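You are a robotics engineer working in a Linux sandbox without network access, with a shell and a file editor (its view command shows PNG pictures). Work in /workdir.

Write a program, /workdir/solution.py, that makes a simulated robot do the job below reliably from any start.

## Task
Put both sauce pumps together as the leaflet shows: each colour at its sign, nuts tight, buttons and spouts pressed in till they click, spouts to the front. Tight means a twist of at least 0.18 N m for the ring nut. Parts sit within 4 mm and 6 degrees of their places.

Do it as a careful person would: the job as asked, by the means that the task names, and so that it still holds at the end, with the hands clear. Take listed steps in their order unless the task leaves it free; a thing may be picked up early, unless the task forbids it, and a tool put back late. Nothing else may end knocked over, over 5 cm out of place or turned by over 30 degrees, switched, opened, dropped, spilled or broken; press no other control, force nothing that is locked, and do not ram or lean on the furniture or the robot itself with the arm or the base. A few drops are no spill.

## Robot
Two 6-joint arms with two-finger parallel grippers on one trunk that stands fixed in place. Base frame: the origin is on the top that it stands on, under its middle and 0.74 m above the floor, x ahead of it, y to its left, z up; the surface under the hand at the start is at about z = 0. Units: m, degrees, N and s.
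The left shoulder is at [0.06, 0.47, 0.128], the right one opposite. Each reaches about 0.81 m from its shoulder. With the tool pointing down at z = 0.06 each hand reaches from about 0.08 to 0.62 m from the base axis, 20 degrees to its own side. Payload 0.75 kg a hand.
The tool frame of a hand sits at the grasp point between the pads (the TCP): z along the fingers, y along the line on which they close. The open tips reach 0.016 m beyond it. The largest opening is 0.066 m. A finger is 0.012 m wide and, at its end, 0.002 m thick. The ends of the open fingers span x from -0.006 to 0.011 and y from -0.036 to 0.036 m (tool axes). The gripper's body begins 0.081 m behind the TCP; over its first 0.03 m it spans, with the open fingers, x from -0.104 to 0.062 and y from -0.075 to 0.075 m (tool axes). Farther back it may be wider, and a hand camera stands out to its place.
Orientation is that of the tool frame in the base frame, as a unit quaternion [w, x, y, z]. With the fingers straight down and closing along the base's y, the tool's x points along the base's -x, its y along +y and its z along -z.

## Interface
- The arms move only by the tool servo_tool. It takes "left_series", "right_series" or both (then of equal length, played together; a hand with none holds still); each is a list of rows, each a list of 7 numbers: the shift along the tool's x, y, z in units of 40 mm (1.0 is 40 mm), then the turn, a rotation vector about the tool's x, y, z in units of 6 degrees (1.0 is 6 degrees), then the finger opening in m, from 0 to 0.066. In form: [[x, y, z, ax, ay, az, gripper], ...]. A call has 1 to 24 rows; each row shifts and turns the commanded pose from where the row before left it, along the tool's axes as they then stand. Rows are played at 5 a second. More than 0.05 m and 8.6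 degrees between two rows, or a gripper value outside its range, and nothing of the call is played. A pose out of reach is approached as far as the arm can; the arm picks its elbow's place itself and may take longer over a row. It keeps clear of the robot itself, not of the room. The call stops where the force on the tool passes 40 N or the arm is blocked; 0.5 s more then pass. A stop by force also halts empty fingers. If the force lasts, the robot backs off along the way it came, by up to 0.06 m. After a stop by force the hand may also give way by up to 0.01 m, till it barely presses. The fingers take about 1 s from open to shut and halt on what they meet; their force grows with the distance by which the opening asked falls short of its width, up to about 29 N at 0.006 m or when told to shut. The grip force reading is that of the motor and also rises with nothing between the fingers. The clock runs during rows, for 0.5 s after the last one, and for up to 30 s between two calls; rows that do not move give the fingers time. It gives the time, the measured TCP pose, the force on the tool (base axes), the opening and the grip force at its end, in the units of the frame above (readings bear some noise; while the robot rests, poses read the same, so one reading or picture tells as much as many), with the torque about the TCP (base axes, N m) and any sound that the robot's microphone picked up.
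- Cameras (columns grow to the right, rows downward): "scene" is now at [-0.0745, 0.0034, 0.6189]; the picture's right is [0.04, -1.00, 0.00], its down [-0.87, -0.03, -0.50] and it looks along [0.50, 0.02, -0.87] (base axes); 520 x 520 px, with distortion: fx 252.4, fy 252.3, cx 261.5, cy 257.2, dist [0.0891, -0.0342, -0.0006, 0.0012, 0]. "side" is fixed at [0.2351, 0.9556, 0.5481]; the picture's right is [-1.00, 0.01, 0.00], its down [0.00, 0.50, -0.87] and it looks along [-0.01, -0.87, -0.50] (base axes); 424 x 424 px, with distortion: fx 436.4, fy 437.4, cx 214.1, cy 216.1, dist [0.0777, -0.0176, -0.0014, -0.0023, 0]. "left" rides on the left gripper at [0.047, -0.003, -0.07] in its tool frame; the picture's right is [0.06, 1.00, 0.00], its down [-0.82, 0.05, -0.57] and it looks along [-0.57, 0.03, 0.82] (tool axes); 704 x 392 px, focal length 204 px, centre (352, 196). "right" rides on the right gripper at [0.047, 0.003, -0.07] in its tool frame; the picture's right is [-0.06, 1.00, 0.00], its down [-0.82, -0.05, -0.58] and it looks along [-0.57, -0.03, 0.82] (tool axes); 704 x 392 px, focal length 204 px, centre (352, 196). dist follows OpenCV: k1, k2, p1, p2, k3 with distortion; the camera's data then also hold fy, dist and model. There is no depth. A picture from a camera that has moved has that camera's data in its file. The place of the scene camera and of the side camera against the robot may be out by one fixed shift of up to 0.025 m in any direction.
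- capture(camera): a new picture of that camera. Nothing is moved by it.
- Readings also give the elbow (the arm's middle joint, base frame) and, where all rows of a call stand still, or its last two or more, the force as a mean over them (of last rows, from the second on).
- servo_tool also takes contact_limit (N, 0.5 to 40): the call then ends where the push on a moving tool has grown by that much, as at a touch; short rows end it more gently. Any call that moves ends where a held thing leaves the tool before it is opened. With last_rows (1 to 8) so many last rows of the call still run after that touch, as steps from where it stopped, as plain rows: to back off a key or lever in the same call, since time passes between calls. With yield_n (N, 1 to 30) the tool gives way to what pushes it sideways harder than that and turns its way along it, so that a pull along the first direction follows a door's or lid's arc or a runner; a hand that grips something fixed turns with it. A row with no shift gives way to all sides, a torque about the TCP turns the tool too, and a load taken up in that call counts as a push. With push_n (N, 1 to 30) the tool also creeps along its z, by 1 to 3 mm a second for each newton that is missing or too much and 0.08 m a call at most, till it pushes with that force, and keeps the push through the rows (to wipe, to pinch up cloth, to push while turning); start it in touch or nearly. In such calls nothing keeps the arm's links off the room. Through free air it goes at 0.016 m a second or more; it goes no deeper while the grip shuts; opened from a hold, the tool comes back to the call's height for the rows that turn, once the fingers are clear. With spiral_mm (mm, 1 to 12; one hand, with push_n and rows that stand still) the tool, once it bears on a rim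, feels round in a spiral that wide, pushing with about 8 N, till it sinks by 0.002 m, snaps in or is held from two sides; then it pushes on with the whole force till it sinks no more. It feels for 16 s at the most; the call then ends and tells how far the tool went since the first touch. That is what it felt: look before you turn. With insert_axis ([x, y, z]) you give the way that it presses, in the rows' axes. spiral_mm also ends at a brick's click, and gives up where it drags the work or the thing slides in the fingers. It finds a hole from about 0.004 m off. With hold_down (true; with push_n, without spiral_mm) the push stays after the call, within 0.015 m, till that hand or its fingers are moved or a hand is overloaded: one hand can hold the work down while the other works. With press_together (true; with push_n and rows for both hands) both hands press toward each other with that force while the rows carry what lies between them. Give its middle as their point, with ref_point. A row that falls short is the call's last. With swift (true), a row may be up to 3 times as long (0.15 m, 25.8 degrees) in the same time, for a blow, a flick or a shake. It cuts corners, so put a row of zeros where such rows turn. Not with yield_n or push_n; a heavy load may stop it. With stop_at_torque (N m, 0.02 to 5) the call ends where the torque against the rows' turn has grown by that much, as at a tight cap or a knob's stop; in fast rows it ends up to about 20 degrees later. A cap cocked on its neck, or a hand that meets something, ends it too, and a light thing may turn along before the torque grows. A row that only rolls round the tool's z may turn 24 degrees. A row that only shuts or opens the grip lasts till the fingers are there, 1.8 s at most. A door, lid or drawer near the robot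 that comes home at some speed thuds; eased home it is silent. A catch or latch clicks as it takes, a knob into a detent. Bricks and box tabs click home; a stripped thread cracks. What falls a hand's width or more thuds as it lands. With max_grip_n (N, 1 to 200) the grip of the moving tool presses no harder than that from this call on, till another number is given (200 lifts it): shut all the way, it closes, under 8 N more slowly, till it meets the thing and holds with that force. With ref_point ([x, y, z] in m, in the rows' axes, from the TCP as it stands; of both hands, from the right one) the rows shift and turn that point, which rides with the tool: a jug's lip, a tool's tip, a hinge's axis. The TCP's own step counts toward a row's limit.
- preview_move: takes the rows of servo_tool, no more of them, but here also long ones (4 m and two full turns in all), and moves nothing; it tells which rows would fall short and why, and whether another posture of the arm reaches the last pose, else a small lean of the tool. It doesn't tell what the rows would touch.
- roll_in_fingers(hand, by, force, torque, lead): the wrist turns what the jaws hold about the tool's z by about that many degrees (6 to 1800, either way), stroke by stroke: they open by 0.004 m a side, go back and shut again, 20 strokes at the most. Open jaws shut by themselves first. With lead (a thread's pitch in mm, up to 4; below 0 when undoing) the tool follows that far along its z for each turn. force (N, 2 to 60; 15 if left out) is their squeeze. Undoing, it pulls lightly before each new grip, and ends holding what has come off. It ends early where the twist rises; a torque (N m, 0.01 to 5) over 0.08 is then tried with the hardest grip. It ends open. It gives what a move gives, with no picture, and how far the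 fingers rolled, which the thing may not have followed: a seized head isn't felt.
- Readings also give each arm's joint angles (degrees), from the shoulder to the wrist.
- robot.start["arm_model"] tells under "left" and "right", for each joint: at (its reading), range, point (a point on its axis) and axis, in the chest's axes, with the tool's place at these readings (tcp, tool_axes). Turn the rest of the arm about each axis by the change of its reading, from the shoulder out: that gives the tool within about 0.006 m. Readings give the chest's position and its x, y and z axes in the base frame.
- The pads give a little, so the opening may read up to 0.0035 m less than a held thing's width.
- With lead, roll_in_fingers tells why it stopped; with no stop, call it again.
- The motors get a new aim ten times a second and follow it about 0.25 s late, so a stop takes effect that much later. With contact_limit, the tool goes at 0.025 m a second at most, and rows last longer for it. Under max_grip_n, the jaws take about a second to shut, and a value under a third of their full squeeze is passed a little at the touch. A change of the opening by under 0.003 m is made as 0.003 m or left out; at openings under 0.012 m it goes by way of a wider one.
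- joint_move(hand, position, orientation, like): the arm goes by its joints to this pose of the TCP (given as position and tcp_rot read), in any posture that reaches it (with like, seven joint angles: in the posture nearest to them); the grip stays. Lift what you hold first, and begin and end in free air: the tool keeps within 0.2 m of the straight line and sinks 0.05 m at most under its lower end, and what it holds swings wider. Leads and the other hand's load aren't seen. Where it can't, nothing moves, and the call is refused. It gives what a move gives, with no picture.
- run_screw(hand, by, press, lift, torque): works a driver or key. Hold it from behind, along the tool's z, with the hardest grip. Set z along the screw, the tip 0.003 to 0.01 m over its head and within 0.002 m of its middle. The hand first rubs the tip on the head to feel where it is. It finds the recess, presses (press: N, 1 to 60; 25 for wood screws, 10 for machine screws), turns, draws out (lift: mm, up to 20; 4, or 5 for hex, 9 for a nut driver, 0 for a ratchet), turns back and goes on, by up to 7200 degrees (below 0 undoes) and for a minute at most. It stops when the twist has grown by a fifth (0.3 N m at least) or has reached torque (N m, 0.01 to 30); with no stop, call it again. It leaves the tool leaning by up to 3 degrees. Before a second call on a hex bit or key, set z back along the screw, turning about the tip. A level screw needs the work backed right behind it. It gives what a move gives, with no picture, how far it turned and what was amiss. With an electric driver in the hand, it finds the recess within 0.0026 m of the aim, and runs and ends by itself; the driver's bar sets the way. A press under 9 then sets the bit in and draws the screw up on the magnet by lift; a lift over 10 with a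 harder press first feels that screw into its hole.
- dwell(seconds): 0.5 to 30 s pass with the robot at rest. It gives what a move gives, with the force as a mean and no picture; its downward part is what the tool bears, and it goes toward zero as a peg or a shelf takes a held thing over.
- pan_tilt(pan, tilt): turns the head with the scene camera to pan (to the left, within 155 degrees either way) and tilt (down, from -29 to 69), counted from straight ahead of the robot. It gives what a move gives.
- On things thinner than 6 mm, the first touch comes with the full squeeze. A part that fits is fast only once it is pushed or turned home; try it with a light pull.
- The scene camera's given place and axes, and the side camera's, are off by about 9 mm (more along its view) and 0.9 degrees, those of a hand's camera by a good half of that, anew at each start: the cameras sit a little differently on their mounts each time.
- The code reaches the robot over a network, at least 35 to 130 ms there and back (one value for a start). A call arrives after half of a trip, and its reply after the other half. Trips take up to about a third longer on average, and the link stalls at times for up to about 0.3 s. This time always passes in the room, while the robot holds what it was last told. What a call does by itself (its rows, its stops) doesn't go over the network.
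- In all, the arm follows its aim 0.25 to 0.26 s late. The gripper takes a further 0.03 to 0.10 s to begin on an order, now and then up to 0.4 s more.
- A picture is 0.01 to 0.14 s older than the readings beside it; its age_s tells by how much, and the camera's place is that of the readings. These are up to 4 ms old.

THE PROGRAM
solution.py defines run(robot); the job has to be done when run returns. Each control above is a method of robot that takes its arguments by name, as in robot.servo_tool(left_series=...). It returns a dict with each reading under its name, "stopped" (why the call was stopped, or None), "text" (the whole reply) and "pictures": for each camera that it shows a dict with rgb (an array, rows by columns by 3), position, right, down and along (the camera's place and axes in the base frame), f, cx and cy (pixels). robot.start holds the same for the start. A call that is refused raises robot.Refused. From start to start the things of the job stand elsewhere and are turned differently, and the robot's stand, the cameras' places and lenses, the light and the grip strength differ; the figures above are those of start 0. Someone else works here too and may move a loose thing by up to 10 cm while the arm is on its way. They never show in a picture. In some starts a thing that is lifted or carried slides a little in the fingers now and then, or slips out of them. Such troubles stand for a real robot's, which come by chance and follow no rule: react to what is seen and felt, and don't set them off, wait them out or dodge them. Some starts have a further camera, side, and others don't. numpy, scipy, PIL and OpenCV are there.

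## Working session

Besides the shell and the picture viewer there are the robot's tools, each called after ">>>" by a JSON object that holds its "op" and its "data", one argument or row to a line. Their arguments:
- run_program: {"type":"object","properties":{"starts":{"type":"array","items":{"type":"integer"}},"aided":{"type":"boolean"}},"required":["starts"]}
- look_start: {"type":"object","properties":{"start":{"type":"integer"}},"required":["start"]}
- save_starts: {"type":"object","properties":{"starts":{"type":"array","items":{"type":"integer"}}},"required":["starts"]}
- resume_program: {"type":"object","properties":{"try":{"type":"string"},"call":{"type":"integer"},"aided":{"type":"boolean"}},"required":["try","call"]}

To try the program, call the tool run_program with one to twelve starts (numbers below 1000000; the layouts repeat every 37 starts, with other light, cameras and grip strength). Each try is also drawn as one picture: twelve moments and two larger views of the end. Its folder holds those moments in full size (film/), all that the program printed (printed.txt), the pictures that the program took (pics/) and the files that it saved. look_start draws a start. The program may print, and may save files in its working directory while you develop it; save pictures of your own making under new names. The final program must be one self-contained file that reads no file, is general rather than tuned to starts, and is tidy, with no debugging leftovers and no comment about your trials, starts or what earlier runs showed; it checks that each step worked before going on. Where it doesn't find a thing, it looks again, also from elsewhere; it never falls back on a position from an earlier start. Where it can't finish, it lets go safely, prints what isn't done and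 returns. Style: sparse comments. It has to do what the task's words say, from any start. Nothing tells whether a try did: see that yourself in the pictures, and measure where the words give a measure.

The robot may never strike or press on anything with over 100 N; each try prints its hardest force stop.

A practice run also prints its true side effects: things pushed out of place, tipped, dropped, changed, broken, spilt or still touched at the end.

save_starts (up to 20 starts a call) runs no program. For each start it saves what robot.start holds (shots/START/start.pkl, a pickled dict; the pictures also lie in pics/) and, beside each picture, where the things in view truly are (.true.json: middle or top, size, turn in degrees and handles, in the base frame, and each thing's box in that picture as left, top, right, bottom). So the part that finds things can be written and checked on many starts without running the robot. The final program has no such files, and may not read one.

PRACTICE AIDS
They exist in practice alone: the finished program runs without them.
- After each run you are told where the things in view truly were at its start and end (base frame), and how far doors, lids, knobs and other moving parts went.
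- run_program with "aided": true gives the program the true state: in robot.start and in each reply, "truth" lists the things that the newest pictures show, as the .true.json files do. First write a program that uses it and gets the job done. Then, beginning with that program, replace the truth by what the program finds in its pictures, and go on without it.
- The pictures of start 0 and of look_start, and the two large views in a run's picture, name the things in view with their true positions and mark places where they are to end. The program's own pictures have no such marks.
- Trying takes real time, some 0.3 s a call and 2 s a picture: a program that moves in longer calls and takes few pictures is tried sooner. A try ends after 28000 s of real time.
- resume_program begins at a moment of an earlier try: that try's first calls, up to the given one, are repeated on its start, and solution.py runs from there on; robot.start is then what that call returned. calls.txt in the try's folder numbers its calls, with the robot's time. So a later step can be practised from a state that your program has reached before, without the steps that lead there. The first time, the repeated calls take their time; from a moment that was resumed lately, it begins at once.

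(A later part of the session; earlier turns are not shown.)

```bash
cd /workdir && cat src/g_arm.py src/h_plan.py
```

```text
# ---------------------------------------------------------------- arms

def finger_spheres():
    """x, distance outward from the pad, z and radius, in mm."""
    spheres = [(x, 18, -66, 16) for x in (-13, 3, 19)]
    for z in (15, 11, 7, 2, -4, -11, -19, -28, -39, -51):
        t = (16 - z) / 54
        r, low, high = 1.5 + 8.5 * t, -2.5 - 19 * t, 10 + 16 * t
        spheres += [(x, 1 + 14.5 * t, z, r) for x in np.linspace(low + r, high - r, 3)]
    return np.array(spheres) / 1000


FINGER_SPHERES = finger_spheres()
BODY_SPHERES = np.array([*((x, y, -88, 19) for x in (-11, 11) for y in np.linspace(-66, 66, 7)), (50, 0, -84, 17),
                         (32, 0, -100, 18), (-88, -12, -122, 30), (-88, 12, -122, 30), (-52, 0, -122, 28),
                         (0, 0, -125, 42), (0, 0, -160, 42), (0, 0, -200, 50)]) / 1000
FRICTION_LAG = rad([0.15, 0.6, 0.45, 0.2, 0.25, 0.2])
RELUCTANCE = np.array([0.2, 1.0, 1.0, 0.05, 0.05, 0.1])
REST = rad([15, -25, 90, 0, 110, 0])


def eased(rows):
    """Shares of a way for about so many rows, with shorter ones at both ends."""
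    steps = np.r_[0.5, np.ones(int(np.ceil(max(rows - 1.3, 0)))), 0.5, 0.3] if rows > 1 else np.ones(1)
    return np.cumsum(steps) / steps.sum()


def clearances(middles, radii, blocks):
    """The gap between each set of spheres and each block, up to 0.05 m."""
    gaps = np.full((len(middles), len(blocks)), 0.05)
    low, high = middles.min((0, 1)), middles.max((0, 1))
    groups = np.array_split(np.arange(len(radii)), max(len(radii) // 24, 1))
    centres = np.stack([middles[:, g].mean(1) for g in groups], 1)
    reach = np.stack([(norm(middles[:, g] - centres[:, i, None], axis=2) + radii[g]).max(1) for i, g in enumerate(groups)], 1)
    for k, block in enumerate(blocks):
        near = block.distance(centres) - reach < 0.03
        for i in np.flatnonzero(near.any(0)):
            rows, g = np.flatnonzero(near[:, i]), groups[i]
            gaps[rows, k] = np.minimum(gaps[rows, k], (block.distance(middles[rows[:, None], g]) - radii[g]).min(1))
    return gaps


class Arm:
    """One arm, moved in true coordinates; the joints' sag and friction are allowed for."""

    def __init__(self, rig, name):
        self.rig, self.name, self.side = rig, name, SIDE[name]
        self.errors = np.zeros(15)
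        self.opening, self.held = OPEN, None
        self.aim, self.adrift = None, True

    def reading(self, key):
        return np.array(self.rig.reply[f'{self.name}_{key}'], float)

    def told_pose(self):
        return self.reading('position'), Rotation.from_quat(np.roll(self.reading('tcp_rot'), -1)).as_matrix()

    def told_joints(self):
        """The joint readings, sharpened by the finer reading of the TCP."""
        q = rad(self.reading('joint angles')[[0, 1, 3, 4, 5, 6]])
        (p, R), (p0, R0) = self.told_pose(), forward(self.side, q)[:2]
        J = self.jacobian(q, np.zeros(3))
        A = np.vstack([J[:3] * 8, J[3:], np.eye(6)])
        return q + np.linalg.lstsq(A, np.r_[(p - p0) * 8, turn_of(R @ R0.T), np.zeros(6)], rcond=None)[0]

    def jacobian(self, q, point):
        p, R = forward(self.side, q + 1e-6 * np.eye(7, 6))[:2]
        p = p + R @ point
        return np.c_[p[:6] - p[6], turn_of(R[:6] @ R[6].T)].T / 1e-6

    @property
    def q(self):
        return self.told_joints() + self.errors[:6]

    def pose_at(self, q):
        p, R = forward(self.side, q)[:2]
        return p + self.errors[12:], R

    @property
    def pose(self):
        return self.pose_at(self.q)

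    @property
    def width(self):
        return float(self.reading('grip_width'))

    def solve(self, p, R, slack=0.0):
        return inverse(self.side, p - self.errors[12:], R, slack)

    def spheres(self, q, opening, load=None):
        """Middles and radii of spheres that cover the arm, and the points of a load, at many joint positions."""
        p, R, elbow, wrist = forward(self.side, q)
        fingers = FINGER_SPHERES + [0, opening / 2, 0, 0]
        hand = np.vstack([fingers, fingers * [1, -1, 1, 1], BODY_SPHERES])
        if load is not None:
            hand = np.vstack([np.c_[load, np.full(len(load), 0.001)], hand])
        along = np.linspace(0.2, 1, 5)[:, None]
        middles = np.hstack([p[:, None] + hand[:, :3] @ np.swapaxes(R, 1, 2), wrist[:, None] + along * (elbow - wrist)[:, None]])
        return middles + self.errors[12:], np.r_[hand[:, 3], 0.045, 0.045, 0.045, 0.045, 0.055]

    def blocks(self, q):
        p, R, elbow, wrist = forward(self.side, q)
        return [Block(p + R @ [-0.02, 0, -0.11], [0.09, 0.085, 0.13], R),
                Block((elbow + wrist) / 2, [0.045, 0.19], swing(UP, unit(wrist - elbow)))]

    def command(self, q, way):
        """What the motors have to be told to bring the joints to q, moving the given ways."""
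        upper, fore, hand = np.sin([q[1] + 0.196, q[1] + q[2], q[1] + q[2] + q[4]])
        sag = rad([0, 1.05 * upper + 0.76 * fore + 0.3 * hand, 0.42 * fore + 0.3 * hand, 0, 0, 0])
        return q - self.errors[:6] - sag + way * (FRICTION_LAG + [0, 0.45, 0.3, 0, 0, 0] * np.abs(sag))

    def anchor(self):
        """Makes the commanded pose known again, as is needed after a stop. For free air only."""
        if self.adrift:
            q = self.command(self.q, 0)
            p, R = forward(self.side, q)[:2]
            self.rig.call('joint_move', hand=self.name, position=p.tolist(), like=np.insert(deg(q), 2, 0).tolist(),
                          orientation=np.roll(Rotation.from_matrix(R).as_quat(), 1).tolist())
            self.aim, self.adrift = (p, R), False

    def servo(self, rows, **options):
        return self.rig.call('servo_tool', **{self.name + '_series': rows}, **options)['stopped']

    def play(self, commands, **options):
        rows = []
        for q in commands:
            (p0, R0), (p1, R1) = self.aim, forward(self.side, q)[:2]
            w = turn_of(R0.T @ R1)
            n = int(max(norm(p1 - p0) / 0.048, norm(w) / rad(8.4))) + 1
            for k in range(n):
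                shift = (R0 @ turn(w * k / n)).T @ (p1 - p0) / n
                rows.append([*(shift / 0.04).tolist(), *(deg(w) / n / 6).tolist(), float(self.opening)])
            self.aim = p1, R1
        for i in range(0, len(rows), 24):
            stopped = self.servo(rows[i:i + 24], **options)
            if stopped:
                self.aim, self.adrift = self.told_pose(), True
                return stopped
        return None

    def follow(self, path, **options):
        """Moves through joint positions, one a row, and comes to rest with the joints unloaded."""
        way, commands = np.zeros(6), []
        for q, step in zip(path, np.diff(np.vstack([self.q, path]), axis=0)):
            way = np.where(np.abs(step) > rad(0.03), np.sign(step), way)
            commands.append(self.command(q, way))
        return self.play(commands + [commands[-1]] * 2 + [self.command(path[-1], 0)], **options)

    def sweep(self, corners, speed=0.04):
        """A path through these joint positions, easing in and out."""
        corners = np.vstack([self.q, corners])
        fine = np.vstack([corners[0], *(np.linspace(a, b, 9)[1:] for a, b in zip(corners, corners[1:]))])
        p, R = forward(self.side, fine)[:2]
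        turned = norm(turn_of(R[1:] @ np.swapaxes(R[:-1], 1, 2)), axis=1)
        rows = np.r_[0, np.cumsum(np.maximum(norm(np.diff(p, axis=0), axis=1), turned / 3.3) + 1e-9)] / speed
        return np.array([np.interp(eased(rows[-1]) * rows[-1], rows, joint) for joint in fine.T]).T

    def line(self, p, R, speed=0.012):
        p0, R0 = self.pose
        w = turn_of(R @ R0.T)
        s = eased(max(norm(p - p0) / speed, norm(w) / (speed * 4)))[:, None]
        path = self.solve(p0 + (p - p0) * s, turn(w * s) @ R0, rad(3))
        if np.isnan(path).any() or np.abs(np.diff(np.vstack([self.q, path]), axis=0)).max() > 0.5:
            raise Trouble('out of reach')
        return path

    def glide(self, p, R, speed=0.012, **options):
        return self.follow(self.line(p, R, speed), **options)

    def raised(self, q, rise):
        """Joint positions with the hand raised by the shoulder alone, which keeps its aim better than a straight move."""
        reach = norm((forward(self.side, q)[0] - shoulder(self.side))[..., :2], axis=-1, keepdims=True)
        return q - np.eye(6)[1] * rise / reach

    def by_shoulder(self, rise, speed):
        return self.raised(self.q, rise * eased(abs(rise) / speed)[:, None])

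    def lift(self, rise):
        p, R = self.pose
        try:
            path = self.line(p + rise * UP, R)
        except Trouble:
            path = self.by_shoulder(rise, 0.012)
        self.follow(path)

    def hone(self, point, goal, R, within, rise=0.002):
        """Brings a point of the tool onto goal by small steps, mostly of the light joints."""
        self.anchor()
        for tries in range(11):
            q, (p, now) = self.q, self.pose
            miss, patience = goal - p - now @ point, 1 + 0.1 * tries
            if tries == 10 or norm(miss[:2]) < within * patience and abs(miss[2]) < rise * patience:
                return miss
            far, high = norm(miss[:2]) > 0.004, abs(miss[2]) > rise * patience
            joints = np.array([1, far or high, far, 1, 1, 1])
            care = np.r_[1, 1, 1 if far or high else 0.02, [0.03 if far else 0.004] * 3]
            A = np.vstack([self.jacobian(q, point) * care[:, None] * joints,
                           np.diag(RELUCTANCE) * (0.01 if far else [0.3, 0.01, 1, 0.3, 0.3, 0.3])])
            self.follow([q + np.linalg.lstsq(A, np.r_[np.r_[miss, turn_of(R @ now.T)] * care, np.zeros(6)], rcond=None)[0]])

    def roll(self, q, angle, way=0, step=rad(8), **options):
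        """Turns the last joint to an angle while the others stay at q."""
        angles = np.linspace(self.q[5], angle, int(abs(angle - self.q[5]) / step) + 2)[1:]
        return self.play([self.command(np.r_[q[:5], a], way) for a in angles], **options)

    def grip(self, opening, force=200):
        self.opening = opening
        self.servo([[0.0] * 6 + [float(opening)]] * 2, max_grip_n=force)

    def look(self):
        picture = self.rig.call('capture', camera=self.name)['pictures'][self.name]
        view = View(picture, self.side, self.told_joints(), self.width)
        view.place(self.errors)
        return view

    def route(self, goal, blocks):
        """Corners of a clear way through joint space."""
        start, dice = self.q, np.random.default_rng(0)
        load, gape = self.held and self.held.at(self.held.shape.cloud), max(self.opening, self.width)
        ends = clearances(*self.spheres(np.array([start, goal]), gape, load), blocks).min(0)
        shares, best = np.linspace(0, 1, 9)[1:, None], None
        for spread in (0, 0.5, 1, 1, 2, 2):
            n = 24 if spread else 1
            corners = start + (goal - start) * np.sort(dice.choice([0, 0.1, 0.5, 0.9, 1], (n, 2, 1)), 1)
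            corners += spread * rad(dice.normal([0, -10, -4, 0, 6, 0], [5, 6, 9, 8, 9, 4], (n, 1, 6)) * dice.uniform(0.3, 1.3, (n, 2, 1)))
            corners = np.clip(corners, JOINT_LOW, JOINT_HIGH) if spread else start + (goal - start) * np.array([[[1], [2]]]) / 3
            stops = np.hstack([np.tile(start, (n, 1, 1)), corners, np.tile(goal, (n, 1, 1))])
            steps = np.diff(stops, axis=1)
            path = (stops[:, :-1, None] + steps[:, :, None] * shares).reshape(-1, 6)
            gaps = clearances(*self.spheres(path, gape, load), blocks).reshape(n, -1, len(blocks))
            lack = np.maximum(np.minimum(ends - 0.002, 0.025) - gaps, 0).max((1, 2))
            cost = norm(steps * [1, 1, 1, 0.3, 0.4, 0.2], axis=2).sum(1) + 100 * lack
            k = cost.argmin()
            if best is None or cost[k] < best[0]:
                best = cost[k], lack[k], stops[k, 1:], (gaps[k] - np.minimum(ends - 0.003, 0.004)).min()
            if best[1] < 0.003:
                break
        if best[3] < 0:
            raise Trouble('no clear way')
        return best[2]

    def travel(self, goal, blocks):
        self.anchor()
        if self.follow(self.sweep(self.route(goal, blocks), 0.03 if self.held else 0.04)):
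            raise Trouble('the arm was stopped on its way')


class Rig:
    def __init__(self, robot):
        self.robot, self.reply = robot, robot.start
        self.arms = [Arm(self, name) for name in SIDE]
        self.sounds = []

    def call(self, tool, **arguments):
        reply = getattr(self.robot, tool)(**arguments)
        if reply.get('heard'):
            self.sounds.append(str(reply['heard']))
        if 'clock' in reply:
            self.reply = reply
        return reply


# x, y, z of the TCP, then yaw, pitch and lean of the left hand; the right one mirrors them.
SURVEY = [(0.30, 0.20, 0.30, -10, 15, 0), (0.44, 0.15, 0.25, -65, 5, 12), (0.37, 0.12, 0.25, -50, 10, 12),
          (0.25, 0.07, 0.25, -25, 10, -12), (0.15, 0.16, 0.25, -85, -5, 0), (0.19, 0.24, 0.25, -150, -5, 0),
          (0.13, 0.19, 0.22, -10, 0, 4), (0.25, 0.16, 0.22, -70, 35, 15),
          (0.30, 0.25, 0.26, -115, 0, -10), (0.28, 0.30, 0.21, -50, -15, 0), (0.39, 0.27, 0.23, 15, -5, -18),
          (0.37, 0.33, 0.22, -25, 30, -15), (0.41, 0.41, 0.25, -20, 0, -5), (0.38, 0.41, 0.24, 50, 5, 0),
          (0.32, 0.38, 0.27, 85, -5, 10), (0.20, 0.29, 0.23, 35, 0, -10), (0.29, 0.43, 0.25, 15, -10, 0)]


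def survey_joints(side):
    return [inverse(side, np.array([x, side * y, z]), hand_down(side * yaw, pitch, side * lean))
            for x, y, z, yaw, pitch, lean in SURVEY]


# ---------------------------------------------------------------- planning

PAD = np.array([0.003, 0.0, 0.010])
CAMERA = np.array([0.047, 0.0, -0.07])
# Height on the part at which the pads take it, and its width there.
GRIPS = {'barrel': (0.083, 0.038), 'ball': (0.0, 0.016), 'spring': (0.035, 0.026), 'plunger': (0.045, 0.010),
         'nut': (0.015, 0.052), 'button': (0.016, 0.038), 'spout': (0.038, 0.010)}
PITCHES = np.array([0, 8, 15, 22, 30, 37, 44, 50, 57, 63, 76, 90, 104])
PITCHES = np.r_[PITCHES, -PITCHES[1:]]
YAWS = np.arange(0, 360, 7.5)
HOVER, HEADROOM = 0.005, 0.022


def upright(thing):
    return thing.R[2, 2] > 0.9


def grip_point(thing):
    height, width = GRIPS[thing.kind.sort]
    if thing.kind.name == 'ball' or not upright(thing):
        return thing.at(min(height, 0.034) * UP) + (0.002 if width < 0.02 else 0) * UP
    return thing.at(height * UP)


def open_for(thing, play=0.018):
    return min(GRIPS[thing.kind.sort][1] + play, OPEN)


def strain(q):
    """Grows as the joints near their limits."""
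    return np.exp(-np.minimum(q - JOINT_LOW, JOINT_HIGH - q) / rad(5)).sum(-1)


def appraise(arm, stages, opening, blocks, load=None):
    """The cost of having the arm pass through stages of joint positions; a load counts at the last of them."""
    q = np.array(stages)
    fine = np.isfinite(q).all((0, 2)) & (np.abs(np.diff(q, axis=0)) < 0.6).all((0, 2))
    cost = np.where(fine, strain(q).max(0) + (q[0, :, 5] ** 2 + q[0, :, 3] ** 2) / 40, np.inf)
    for k, stage in enumerate(q):
        left = np.flatnonzero(np.isfinite(cost))
        if len(left):
            gaps = clearances(*arm.spheres(stage[left], opening, load if k == len(q) - 1 else None), blocks)
            cost[left] += np.where(gaps.min(1) > 0, 2 * np.exp(-gaps / 0.004).sum(1), np.inf)
    return cost


def takes(arm, thing, blocks):
    """The best ways to take a thing, one for each angle against its axis: cost, hand position and axes."""
    ball, turns_freely = thing.kind.name == 'ball', thing.shape.round and upright(thing)
    yaw, pitch = (a.ravel() for a in np.meshgrid(YAWS if turns_freely or ball else [0.0, 180.0], PITCHES))
    R = (np.eye(3) if ball else thing.R) @ hand_down(yaw, pitch)
    pitch, R = pitch[R[:, 2, 2] < -0.5], R[R[:, 2, 2] < -0.5]
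    p = grip_point(thing) - R @ PAD
    stages = [arm.solve(p + rise * UP, R) for rise in (0, 0.02, 0.04)]
    cost = appraise(arm, stages + [arm.raised(stages[-1], 0.025)], open_for(thing), blocks) + 2 * (1 + R[:, 2, 2])
    if not thing.shape.round:
        cost += 1.5 * (R[:, :, 0] @ thing.R[:, 0] > 0)
    groups = pitch if turns_freely or ball else np.arange(len(pitch))
    best = [np.flatnonzero(groups == g)[cost[groups == g].argmin()] for g in np.unique(groups)]
    return [(cost[k], p[k], R[k]) for k in sorted(best, key=cost.__getitem__) if np.isfinite(cost[k])]


class Seat:
    """Where a part is to go: a point of a base, and the heights over it at which the part's origin
    comes in, is let go and rests. axes are the ways in which the part may be turned there."""

    def __init__(self, base, point, heights, axes=rz(rad(YAWS)), colour=None):
        self.base, self.point, self.heights, self.axes, self.colour = base, point, heights, axes, colour

    entry, release, home = (property(lambda self, k=k: self.base.at(self.point) + self.heights[k] * UP) for k in range(3))


def headroom(thing):
    return HEADROOM + (0.025 if thing.kind.name == 'nut' else 0)


def puts(arm, held, seat, blocks):
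    """The best way to put a held thing on a seat: cost and hand axes."""
    if held.kind.name == 'ball':
        R = hand_down(*(a.ravel() for a in np.meshgrid(YAWS[::2], PITCHES[:10])))
    else:
        R = seat.axes @ held.R.T
    low, high = (arm.solve(origin - R @ held.p, R) for origin in (seat.release, seat.entry + HOVER * UP))
    cost = appraise(arm, [low, high, arm.raised(high, headroom(held))], open_for(held, 0.008), blocks, held.at(held.shape.cloud))
    tilt = np.arccos(np.clip(-R[:, 2, 2], -1, 1))
    if seat.colour and held.kind.name != 'ball':
        cost += np.where(tilt < rad(46), (tilt / rad(30)) ** 2 * np.where(R[:, 2, 0] > 0, 2, 1), np.inf)
    else:
        cost += tilt ** 2
    return cost.min(), R[cost.argmin()]


def best_carry(arm, thing, ways, seat, blocks):
    """Cost, hand position and axes for taking a thing so that it can be put on a seat."""
    best = np.inf, None, None
    for cost, p, R in ways:
        if cost < best[0]:
            best = min(best, (cost + puts(arm, thing.seen_from(p, R), seat, blocks)[0], p, R), key=lambda way: way[0])
    return best


def overhead(arm, eye, blocks):
    """The cost and the joints for having the hand's camera at eye with the spot below it in view."""
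    R = hand_down(*(a.ravel() for a in np.meshgrid(YAWS, [0, -8, -15, -22, -30, -40])))
    q = arm.solve(eye - R @ CAMERA, R)
    cost = appraise(arm, [q], OPEN, blocks) + 0.1 * np.nan_to_num(norm(q - arm.q, axis=1))
    return cost.min(), q[cost.argmin()]
```

```bash
cd /workdir && cat src/i_job.py; cat w/e_1.py w/dev.py w/build.sh w/sh.sh
```

```text
# ---------------------------------------------------------------- the job

ORDER = ('barrel', 'ball', 'spring', 'plunger', 'nut', 'button', 'spout')
NECK_TOP, BARREL_TOP, SOCKET_TOP, ROD = 0.0153, 0.0273, 0.0133, 0.064
# Heights of a part's origin as it comes in, as it is let go, and at home; over the stand's plate, or the rod's top.
HEIGHTS = {'barrel': (NECK_TOP, -0.055, -0.0647), 'ball': (BARREL_TOP + 0.007, BARREL_TOP + 0.012, -0.0527),
           'spring': (BARREL_TOP, BARREL_TOP - 0.022, -0.0547), 'plunger': (BARREL_TOP, 0.001, -0.0047),
           'nut': (-0.025, -0.045, -0.047), 'button': (0.0, -0.011, -0.011), 'spout': (SOCKET_TOP, -0.0067, -0.0067)}
TIGHT_NUT, THREAD_PITCH = 0.0033, 0.003
IN_FINGERS = np.r_[0.003, 0.0015, 0.003, rad([0.7, 4, 1])]
DETOUR = 6.0


class Job:
    def __init__(self, robot):
        self.rig = Rig(robot)
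        self.arms = self.rig.arms
        self.pumps = {colour: {} for colour in Stand.NECKS}

    # ------------------------------------------------------------ looking

    def survey(self):
        views = []
        for arm in self.arms:
            arm.anchor()
            arm.follow(arm.sweep([REST]))
        for arm in self.arms:
            for q in survey_joints(arm.side):
                arm.follow(arm.sweep([q]))
                views.append(arm.look())
            arm.follow(arm.sweep([REST]))
        errors, points = calibrate(views, match_features(views))
        for arm in self.arms:
            arm.errors = errors[arm.side]
        self.room = Room(views, points)

    def check_stand(self, view, near, blockers=()):
        """Fits the stand to a close picture; what sits in it goes along."""
        stand = self.room.stand
        old, blockers = (stand.p, stand.R), [*blockers, *self.room.fitted]
        fit(stand, [view], blockers, [0.002, 0.002, 0.0005, 0.002, 0.002, 0.005], (0.002, 0.001, 0.0005, 0.0003), pivot=near)
        for thing in self.room.fitted:
            moved = thing.seen_from(*old).carried_to(stand.p, stand.R)
            thing.p, thing.R = moved.p, moved.R
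        score = edge_score(stand, [view], blockers)[0]
        dbg('  stand moved', (stand.at((near - old[0]) @ old[1]) - near) * 1000, 'score %.2f' % score);show(view, stand)

    def relocate(self, thing, view):
        """Fits a loose thing to a close picture."""
        blockers = self.room.blockers(thing)
        best = shifted(thing, [view], blockers, grid(*[np.arange(-0.009, 0.0091, 0.0015)] * 2, [0]).reshape(-1, 3))
        if thing.kind.name == 'ball':
            refine(best, [view], blockers)
        else:
            fit(best, [view], blockers, np.r_[0.003, 0.003, 0.0005, rad([0.5, 0.5, 2 if upright(thing) else 4])])
            best.score = edge_score(best, [view], blockers)[0] * np.sqrt(finish_score(best, [view], blockers))
        dbg('  relocate', (best.p - thing.p) * 1000, 'score %.2f' % best.score);show(view, best)
        thing.p, thing.R, thing.score = best.p, best.R, best.score

    def inspect(self, arm, view):
        """Measures how the part sits in the fingers. Returns whether it has slid or swung."""
        before, (p, R) = self.in_room(arm), arm.pose
        pad, shifts = p + R @ PAD, grid(np.arange(-0.012, 0.0121, 0.0015), [0], np.arange(-0.009, 0.024, 0.0015)).reshape(-1, 3)
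        if before.kind.name == 'ball':
            dbg('  ball in hand %.2f width %.1f' % (ball_score(before.p[None], [view])[0], arm.width * 1000));show(view, before)
            return False
        guesses = [shifted(before.turned(turn(R[:, 1] * angle), pad), [view], [], shifts @ R.T) for angle in rad(np.arange(-30, 31, 5))]
        guesses = [self.in_room(arm)] + sorted(guesses, key=lambda guess: -guess.score)[:4 * (before.kind.name != 'spring')]
        for guess in guesses:
            fit(guess, [view], [], IN_FINGERS, (0.0015, 0.001, 0.0005, 0.0003), R, pad)
            guess.score = edge_score(guess, [view], [])[0]
        best = max(guesses, key=lambda guess: guess.score + 0.15 * (guess is guesses[0]))
        held = best.seen_from(p, R)
        dbg('  in hand' + ' SLID' * (best is not guesses[0]), (held.p - arm.held.p) * 1000, deg(turn_of(held.R @ arm.held.R.T)), 'score', np.array([g.score for g in guesses]), 'width %.1f' % (arm.width * 1000));show(view, best)
        arm.held = held
        return norm(best.p - before.p) > 0.003 or between(best.R[:, 2], before.R[:, 2]) > 4

    # ------------------------------------------------------------ moving

    def blocks(self, arm, without=None):
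        return self.room.blocks(without) + [b for other in self.arms if other is not arm for b in other.blocks(REST)]

    def go(self, arm, q):
        if np.isnan(q).any():
            raise Trouble('out of reach')
        for other in self.arms:
            if other is not arm and np.abs(other.q - REST).max() > 0.15:
                other.travel(REST, self.room.blocks() + arm.blocks(arm.q))
        arm.travel(q, self.blocks(arm))

    def in_room(self, arm):
        return arm.held.carried_to(*arm.pose)

    def holds(self, arm):
        if abs(arm.width + 0.0016 - GRIPS[arm.held.kind.sort][1]) > 0.0045:
            raise Trouble(f'the {arm.held.kind.name} is not in the fingers')

    def take(self, arm, thing, p, R):
        dbg('take', arm.name, thing.kind.name, 'tilt %.0f' % between(R[:, 2], -UP), thing.p, 'lying' * (not upright(thing)))
        grasp = thing.seen_from(p, R)
        arm.opening = open_for(thing)
        self.go(arm, arm.raised(arm.solve(p + 0.04 * UP, R), 0.025))
        self.relocate(thing, arm.look())
        if thing.score < 0.12:
            raise Trouble('not there')
        R = thing.R @ grasp.R.T
        p = thing.p - R @ grasp.p
        arm.glide(p + 0.04 * UP, R)
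        arm.hone(PAD, p + R @ PAD + 0.04 * UP, R, 0.002, 0.005)
        arm.glide(p + 0.003 * UP, R, 0.008)
        miss = arm.hone(PAD, p + R @ PAD, R, 0.001, 0.0015)
        arm.grip(0.0)
        held, point = thing.seen_from(*arm.pose), (grip_point(thing) - arm.pose[0]) @ arm.pose[1]
        if thing.kind.name != 'ball':
            held = held.turned(swing(held.R[:, 2], unit(held.R[:, 2] * [1, 0, 1])), point)
        arm.held = held.carried_to(point * [0, -1, 0], np.eye(3))
        self.room.loose.remove(thing)
        dbg('  miss', miss * 1000, 'width %.1f' % (arm.width * 1000))
        self.holds(arm)
        arm.look()
        p, R = arm.pose
        arm.glide(p + 0.04 * UP, R, 0.006)
        self.holds(arm)
        self.inspect(arm, arm.look())

    def offer(self, arm, seat):
        """Brings the held part over its seat and looks at both. Returns the hand's axes for going on."""
        for _ in range(3):
            cost, R = puts(arm, arm.held, seat, self.blocks(arm))
            if not np.isfinite(cost):
                raise Trouble('the seat is out of reach')
            q = arm.raised(arm.solve(seat.entry + HOVER * UP - R @ arm.held.p, R), headroom(arm.held))
            if seat.base.kind:
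                # Wide parts hide the rod, so the wrist swings them aside for the look.
                p, R1, _, wrist = forward(arm.side, q)
                R1 = R1 @ ry(rad(-9))
                aside = inverse(arm.side, wrist + HAND * R1[:, 2], R1, rad(3))
                q = q if np.isnan(aside).any() else aside
            self.go(arm, q)
            self.holds(arm)
            view = arm.look()
            if not self.inspect(arm, view):
                break
        if seat.base is self.room.stand or seat.base.kind:
            self.check_stand(view, seat.entry, [self.in_room(arm)])
        if seat.base.kind:
            rod, old = seat.base, seat.entry
            blockers = [self.in_room(arm)] + self.room.blockers(rod)
            fit(rod, [view], blockers, np.r_[0.0003, 0.0003, 0.0002, rad([2, 2, 0.1])])
            dbg('  rod moved', (seat.entry - old) * 1000, 'score %.2f' % edge_score(rod, [view], blockers)[0]);show(view, rod)
        return R

    def level(self, arm, seat, R):
        """The hand's axes near R that turn the held part as its seat wants it."""
        if arm.held.kind.name == 'ball':
            return R
        options = seat.axes @ arm.held.R.T
        return options[np.einsum('nij,ij->n', options, R).argmax()]

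    def line_up(self, arm, seat, R, nudge):
        lead = 0.025 * UP * (arm.held.kind.name == 'nut' and seat.colour is not None)
        for _ in range(3):
            R = self.level(arm, seat, R)
            goal = seat.entry + nudge + HOVER * UP
            if norm(self.in_room(arm).p - goal) > 0.008:
                q = arm.solve(goal - R @ arm.held.p, R, rad(3))
                if np.isnan(q).any():
                    raise Trouble('the seat is out of reach')
                arm.follow(arm.sweep([arm.raised(q, headroom(arm.held) - 0.012), q], 0.008))
            miss = arm.hone(arm.held.at(lead), goal + lead, R, 0.0006, 0.0025)
            dbg('  hone', miss * 1000, 'lean %.1f' % between(self.in_room(arm).R[:, 2], UP))
            self.holds(arm)
            if not self.inspect(arm, arm.look()):
                return R
        raise Trouble('the part does not stay put in the fingers')

    def enter(self, arm, seat):
        """Leads the held part into its seat."""
        R = self.offer(arm, seat)
        for nudge in (0 * UP, 0 * UP, *circle(4) * 0.0017):
            R = self.line_up(arm, seat, R, nudge)
            if arm.held.kind.name == 'ball':
                return
            arm.follow(arm.by_shoulder(seat.entry[2] - 0.009 - self.in_room(arm).p[2], 0.003))
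            self.inspect(arm, arm.look())
            depth = seat.entry[2] - self.in_room(arm).p[2]
            dbg('  sunk', (self.in_room(arm).p - seat.entry) * 1000, arm.reading('contact_force'))
            if depth > 0.004:
                arm.glide(seat.release - R @ arm.held.p, R, 0.005)
                dbg('  down', (self.in_room(arm).p - seat.release) * 1000, arm.reading('contact_force'))
                return
            dbg('  BLOCKED')
            arm.follow(arm.by_shoulder(HOVER + depth, 0.003))
        raise Trouble('the part does not go in')

    def press(self, arm, sounds):
        """Presses the held part down till it clicks."""
        q = arm.q
        for depth in np.arange(0.006, 0.04, 0.004):
            if len(self.rig.sounds) > sounds and depth > 0.006:
                break
            stopped = arm.play([arm.command(arm.raised(q, -depth), np.eye(6)[1])] * 2)
            dbg('  press', depth, self.in_room(arm).p[2] * 1000, arm.reading('contact_force'))
            if stopped or arm.reading('contact_force')[2] > 34:
                break
        arm.follow([arm.q])
        return len(self.rig.sounds) > sounds

    def let_go(self, arm):
        thing = self.in_room(arm)
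        arm.grip(open_for(thing, 0.012))
        arm.held = None
        arm.lift(0.055)
        return thing

    def fit_part(self, arm, seat):
        sort, sounds = arm.held.kind.sort, len(self.rig.sounds)
        self.enter(arm, seat)
        if sort in ('button', 'spout') and not self.press(arm, sounds):
            dbg('  NO CLICK')
        thing = self.let_go(arm)
        thing.p, thing.R = seat.home, swing(thing.R[:, 2], UP) @ thing.R
        if sort in ('ball', 'spring'):
            arm.opening = OPEN
            self.go(arm, overhead(arm, self.room.stand.at(seat.point) + 0.16 * UP, self.blocks(arm))[1])
        view = arm.look()
        self.check_stand(view, seat.home, [thing])
        thing.p = seat.home
        blockers = self.room.blockers()
        dbg('  seated', sort, ball_score(thing.p[None], [view]) if sort == 'ball' else edge_score(thing, [view], blockers, grid([0], [0], np.arange(-3, 4) / 1000).reshape(-1, 3)));show(view, thing, label='seated');dev_truth(self, sort)
        self.room.fitted.append(thing)
        self.pumps[seat.colour][sort] = thing

    def set_down(self, arm, seat):
        if seat.base is self.room.stand:
            self.enter(arm, seat)
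        else:
            R = self.level(arm, seat, self.offer(arm, seat))
            arm.glide(seat.entry + HOVER * UP - R @ arm.held.p, R, 0.006)
            arm.hone(arm.held.p, seat.entry + 0.003 * UP, R, 0.003, 0.002)
            arm.follow(arm.by_shoulder(seat.entry[2] - 0.001 - self.in_room(arm).p[2], 0.002))
            dbg('  set down', (self.in_room(arm).p - seat.entry) * 1000, 'tilt %.0f' % between(R[:, 2], -UP))
        thing = self.let_go(arm)
        thing.p[2], thing.R = seat.home[2], seat.axes[np.einsum('nij,ij->n', seat.axes, thing.R).argmax()]
        self.room.loose.append(thing)
        self.relocate(thing, arm.look())

    def tighten(self, colour):
        nut, tip = self.pumps[colour]['nut'], np.array([0, 0, 0.01])
        arm = min(self.arms, key=lambda arm: norm((nut.p - shoulder(arm.side))[:2]))
        R = hand_down(deg(np.arctan2(*(nut.p - shoulder(arm.side))[1::-1])))
        q = arm.solve(nut.p + 0.02 * UP - R @ tip, R, rad(10))
        arm.opening = OPEN
        self.go(arm, arm.raised(q, 0.055))
        self.check_stand(arm.look(), nut.p)
        rolls = rad(np.arange(-150, 151, 10))
        free = clearances(*arm.spheres(np.c_[np.tile(q[:5], (len(rolls), 1)), rolls], OPEN), self.room.fixed).min(1) > 0.015
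        low, high = max(np.split(rolls, np.flatnonzero(np.diff(free)) + 1)[int(not free[0])::2], key=len)[[0, -1]]
        q = arm.solve(nut.p + 0.02 * UP - R @ tip, R, rad(10))
        arm.follow(arm.sweep([q], 0.008))
        miss = arm.hone(tip, nut.p + 0.02 * UP, R, 0.0007, 0.002)
        dbg('tighten', colour, arm.name, miss * 1000, deg(arm.q), deg([low, high]))
        q, turned = arm.q, 0.0
        for _ in range(10):
            arm.roll(q, low)
            arm.grip(0.0, 8)
            q = arm.raised(q, -0.002 * (turned < 15))
            stopped = arm.roll(q, high, np.eye(6)[1], rad(6), stop_at_torque=0.13)
            turned += arm.q[5] - low
            dbg('  stroke', '%.0f' % deg(turned), (arm.pose[0] - nut.p) * 1000, arm.reading('moment'), 'width %.1f' % (arm.width * 1000))
            tight = stopped and self.cinch(arm)
            arm.grip(OPEN)
            arm.anchor()
            if tight:
                break
        arm.follow(arm.by_shoulder(0.055, 0.012))
        view = arm.look()
        nut.p = self.room.stand.at(Stand.NECKS[colour] + TIGHT_NUT * UP)
        self.check_stand(view, nut.p)
        dbg('  tight', edge_score(nut, [view], [], grid([0], [0], np.arange(-3, 4) / 1000).reshape(-1, 3)));show(view, nut, label='tight');dev_truth(self, 'nut')

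    def cinch(self, arm):
        """Twists on with a firm grip. Returns whether the nut is tight."""
        arm.grip(0.0)
        for _ in range(12):
            arm.servo([[0, 0, 0, 0, 0, 0.25, 0.0]] * 1)
            dbg('    cinch %.1f %.2f' % (deg(arm.q[5]), arm.reading('moment')[2]))
            if arm.reading('moment')[2] > 0.5:
                arm.servo([[0, 0, 0, 0, 0, -0.3, 0.0]])
                return True
        return False

    # ------------------------------------------------------------ deciding

    def seat(self, sort, colour):
        stand, point = self.room.stand, Stand.NECKS[colour]
        if sort == 'spout':
            return Seat(stand, point + Stand.TO_SOCKET, HEIGHTS[sort], (stand.R @ rz(-np.pi / 2))[None], colour)
        if sort in ('nut', 'button'):
            return Seat(self.pumps[colour]['plunger'], ROD * UP, HEIGHTS[sort], colour=colour)
        return Seat(stand, point, HEIGHTS[sort], colour=colour)

    def spots(self, thing):
        """Free places where a part may wait."""
        room = self.room
        if thing.kind.name == 'spout':
            return [Seat(room.stand, neck + Stand.TO_SOCKET, (SOCKET_TOP, 0.002, -0.004))
                    for colour, neck in Stand.NECKS.items() if 'spout' not in self.pumps[colour]]
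        points = grid(np.arange(0.1, 0.46, 0.015), np.arange(-0.36, 0.361, 0.015), [room.floor + 0.022]).reshape(-1, 3)
        rims = gap(points - 0.012 * UP, [b for tray in room.trays for b in tray.blocks[:4]])
        tall = [b for b in room.blocks(thing) if b.middle[2] + b.half[-1] > room.floor + 0.02]
        space = np.where(rims > 0.028, np.minimum(gap(points, tall), 0.11), 0) - 0.1 * np.abs(points[:, 1])
        spots = []
        while len(spots) < 10 and space.max() > 0.02:
            point = points[space.argmax()] * [1, 1, 0]
            space[norm((points - point)[:, :2], axis=1) < 0.08] = 0
            spots.append(Seat(Thing(None, point, np.eye(3)), 0 * UP, [room.floor_at(point)] * 3))
        return spots

    def carries(self, thing, seats):
        """For each seat, the best way there: cost, hand position, hand axes, arm, seat."""
        options = [(arm, self.blocks(arm, thing)) for arm in self.arms]
        options = [(arm, takes(arm, thing, blocks), blocks) for arm, blocks in options]
        return [min(((*best_carry(arm, thing, ways, seat, blocks), arm, seat) for arm, ways, blocks in options),
                    key=lambda way: way[0]) for seat in seats]

    def detour(self, thing, seat):
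        """The best way to set a part down where, and so that, it can be taken on to its seat."""
        best, spots = (np.inf,), self.spots(thing)
        self.room.loose.remove(thing)
        for way in sorted(self.carries(thing, spots), key=lambda way: way[0]):
            if way[0] < best[0]:
                _, p, R, arm, spot = way
                there = Thing(thing.shape, spot.home, puts(arm, thing.seen_from(p, R), spot, self.blocks(arm))[1] @ R.T @ thing.R, thing.kind)
                onward = self.carries(there, [seat])[0][0]
                best = min(best, (way[0] + (onward if upright(thing) else min(onward, 2 * DETOUR)), *way[1:]), key=lambda way: way[0])
        if not np.isfinite(best[0]) and not upright(thing):
            for spot in spots:
                side = 1 if spot.home[1] > 0 else -1
                heading = np.arctan2(*(shoulder(side) - spot.home)[1::-1]) + rad(np.arange(-30, 31, 10))
                spot.axes = rz(heading - np.arctan2(*thing.R[1::-1, 2])) @ thing.R
                spot.heights = np.add(spot.heights, thing.p[2] - self.room.floor_at(thing.at(thing.kind.core)))
            best = min(self.carries(thing, spots), key=lambda way: way[0], default=best)
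            best = (best[0] + 2 * DETOUR, *best[1:])
        self.room.loose.append(thing)
        return best

    def plan(self, sort):
        """The next carry: parts are matched to pumps for the least trouble, and the hardest goes first."""
        colours = [colour for colour, pump in self.pumps.items() if sort not in pump]
        things = [t for t in self.room.loose if t.kind.sort == sort]
        ways = {(thing, colour): way for thing in things
                for colour, way in zip(colours, self.carries(thing, [self.seat(sort, c) for c in colours]))
                if thing.kind.name in (sort, f'{colour} {sort}')}
        matches = [pairs for pairs in itertools.combinations(ways, min(len(things), len(colours)))
                   if len(set(itertools.chain(*pairs))) == 2 * len(pairs)]
        match = min(matches, key=lambda pairs: sum(min(ways[pair][0], 20) for pair in pairs))
        thing, colour = max(match, key=lambda pair: ways[pair][0])
        way = ways[thing, colour]
        if way[0] > DETOUR and sort != 'ball':
            other = self.detour(thing, way[4])
            dbg('DETOUR?', '%.1f %.1f' % (way[0], other[0]))
            way = other if other[0] + DETOUR < way[0] else way
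        dbg('STEP', sort, colour, '%.1f' % way[0], [round(float(w[0]), 1) for w in ways.values()])
        if not np.isfinite(way[0]):
            raise Trouble(f'no way to bring the {thing.kind.name}')
        return thing, *way[1:]

    def step(self, sort):
        for _ in range(12):
            if all(sort in pump for pump in self.pumps.values()):
                return
            thing, p, R, arm, seat = self.plan(sort)
            self.take(arm, thing, p, R)
            (self.fit_part if seat.colour else self.set_down)(arm, seat)
        raise Trouble('too many')


def main(robot):
    job=Job(robot)
    if STATE: dev_restore(job,STATE)
    else: job.survey();dev_state(job)
    for s in ORDER:
        if all(s in p for p in job.pumps.values()): continue
        job.step(s);dev_state(job)
        if s=='nut':
            for c in job.pumps: job.tighten(c)
            dev_state(job)
    for a in job.arms: a.travel(REST,job.blocks(a))
    dbg('DONE',job.rig.reply['clock'],job.rig.sounds)
# ---- development harness
import pickle as _pk, time as _tm, traceback as _tb
np.set_printoptions(precision=2,suppress=True,linewidth=200)
DEV={'calls':[],'views':[],'notes':[]}
_logf=open('dbg.txt','w')
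def dbg(*a):
    print(f"[{len(DEV['calls'])+DEV.get('base',0)}]",*a,file=_logf,flush=True)
_call0=Rig.call
def _call(self,tool,**k):
    r=_call0(self,tool,**k)
    DEV['calls'].append((tool,k,{a:b for a,b in r.items() if a not in('pictures','text')}))
    if r.get('stopped'): dbg('  STOP',tool,r['stopped'][:150])
    ex={a:b for a,b in r.items() if a not in self.robot.start and a not in('taken',) and 'joints allow' not in a}
    ex={a:b for a,b in ex.items() if 'mean' not in a and a!='truth'}
    if ex: dbg('  EXTRA',ex)
    return r
Rig.call=_call
_look0=Arm.look
def _look(self,*a,**k):
    v=_look0(self,*a,**k);v.n=len(DEV['views']);v.call=len(DEV['calls']);v.truth=DEV['calls'][-1][2].get('truth');v.held=self.held and (self.held.kind.name,self.held.p,self.held.R);DEV['views'].append({a:b for a,b in v.__dict__.items() if a in('side','q','opening','f','centre','size','told','C','R','n','call','truth','tag','hand','held')})
    return v
Arm.look=_look
def dev_save():
    import resource;dbg('MEM',resource.getrusage(0).ru_maxrss//1024,'CPU %.0f'%_tm.process_time())
    _pk.dump(DEV,open('log.pkl','wb'))
_shots=[]
def show(v,*things,label=''):
    t=things[0];c=t.at(t.kind.core) if t.kind else t.p;u=v.project(c);s=2 if t.kind else 1;w,h=(352,300)
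    if not t.kind: u=np.array([352,120.])
    u=np.clip(u,[88,75],[616,317]) if t.kind else u
    M=np.array([[-s,0,w/2+s*u[0]],[0,-s,h/2+s*u[1]]]);im=cv2.warpAffine(np.ascontiguousarray(v.rgb[:,:,::-1]),M,(w,h),flags=cv2.INTER_CUBIC)
    for t in things:
        for q in v.project(t.edges(v,[])[0])@M[:,:2].T+M[:,2]: cv2.circle(im,(int(q[0]*8),int(q[1]*8)),7,(0,255,0),-1,cv2.LINE_AA,3)
    cv2.putText(im,f"{len(_shots)} [{len(DEV['calls'])}] {label}",(3,14),0,.5,(255,255,0),2);cv2.imwrite(f'show{len(_shots):03d}.jpg',im);_shots.append(0)
def dev_state(job):
    rm=job.room;views=rm.views;rm.views=[];rig=job.rig;rb=rig.robot;rig.robot=None;rp=rig.reply;rig.reply=None
    def enc(t): return None if t is None else (t.kind.name if t.kind else type(t.shape).__name__,t.p,t.R)
    S=dict(adrift={a.name:a.adrift for a in job.arms},arms=[(a.errors,a.opening,a.aim,enc(a.held)) for a in job.arms],stand=enc(rm.stand),floor=rm.floor,trays=[enc(t) for t in rm.trays],
      fixed=[(b.middle,b.half,b.R) for b in rm.fixed],holders=[(b.middle,b.half,b.R) for b in rm.holders],loose=[enc(t) for t in rm.loose],pumps={c:{k:enc(t) for k,t in p.items()} for c,p in job.pumps.items()})
    rm.views=views;rig.robot=rb;rig.reply=rp
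    n=len(DEV['calls'])+DEV.get('base',0);_pk.dump(S,open(f'state{n}.pkl','wb'));dbg('STATE',n)
def dev_restore(job,S):
    def dec(e):
        if e is None: return None
        return Thing(KINDS[e[0]].shape,e[1],e[2],KINDS[e[0]]) if e[0] in KINDS else Thing(globals()[e[0]](),e[1],e[2])
    for a,(e,o,aim,h) in zip(job.arms,S['arms']): a.errors,a.opening,a.aim,a.held=e,o,aim,dec(h);a.adrift=S.get('adrift',{}).get(a.name,False)
    rm=job.room=Room.__new__(Room);rm.views=[];rm.stand=dec(S['stand']);rm.floor=S['floor'];rm.trays=[dec(t) for t in S['trays']]
    rm.fixed=[Block(*b) for b in S['fixed']];rm.holders=[Block(*b) for b in S['holders']];rm.loose=[dec(t) for t in S['loose']]
    job.pumps={c:{k:dec(t) for k,t in p.items()} for c,p in S['pumps'].items()};rm.fitted=[t for p in job.pumps.values() for t in p.values()]
def dev_truth(job,*names):
    T=[c[2]['truth'] for c in DEV['calls'] if c[2].get('truth')]
    if not T: return
    T=T[-1];T=T['things'] if isinstance(T,dict) else T
    for t in T:
        if t['centre'][2]>0.06 and any(n in t['name'] for n in names): dbg('   T',t['name'],np.array(t['centre'])*1000,'yaw',t.get('yaw'),'tilt',t.get('tilt'))
#!/bin/bash
# build.sh exp.py [state.pkl] -> dev solution
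cd /workdir; cat src/*.py w/dev.py $1 > solution.py
if [ -n "$2" ]; then python3 - "$2" >> solution.py <<'X'
import sys,base64
f=sys.argv[1];print("import base64\nSTATE=_pk.loads(base64.b64decode(%r))\nDEV['base']=%d"%(base64.b64encode(open(f,'rb').read()),int(f.split('state')[-1][:-4])))
X
else echo "STATE=None" >> solution.py; fi
cat >> solution.py <<'X'
def run(robot):
    try: main(robot)
    except Exception:
        dbg(_tb.format_exc());print('EXC',_tb.format_exc()[-50:])
    finally: dev_save()
X
python3 -m py_compile solution.py
#!/bin/bash
# sh.sh run first last [cols] -> w/a.png
cd /workdir; python3 - "$@" <<'X'
import sys,glob,cv2;sys.path.insert(0,'w');from mont import mont
a=sys.argv[1:];F=[]
for spec in a:
    r,rng=spec.split(':');d=sorted(glob.glob('runs/*'+r))[-1];fs=sorted(glob.glob(d+'/**/show*.jpg',recursive=True))
    for p in rng.split(','):
        i,j=(p.split('-')*2)[:2];F+=fs[int(i):int(j)+1]
mont([cv2.imread(f) for f in F],'w/a.png',min(4,len(F)),1)
X
```

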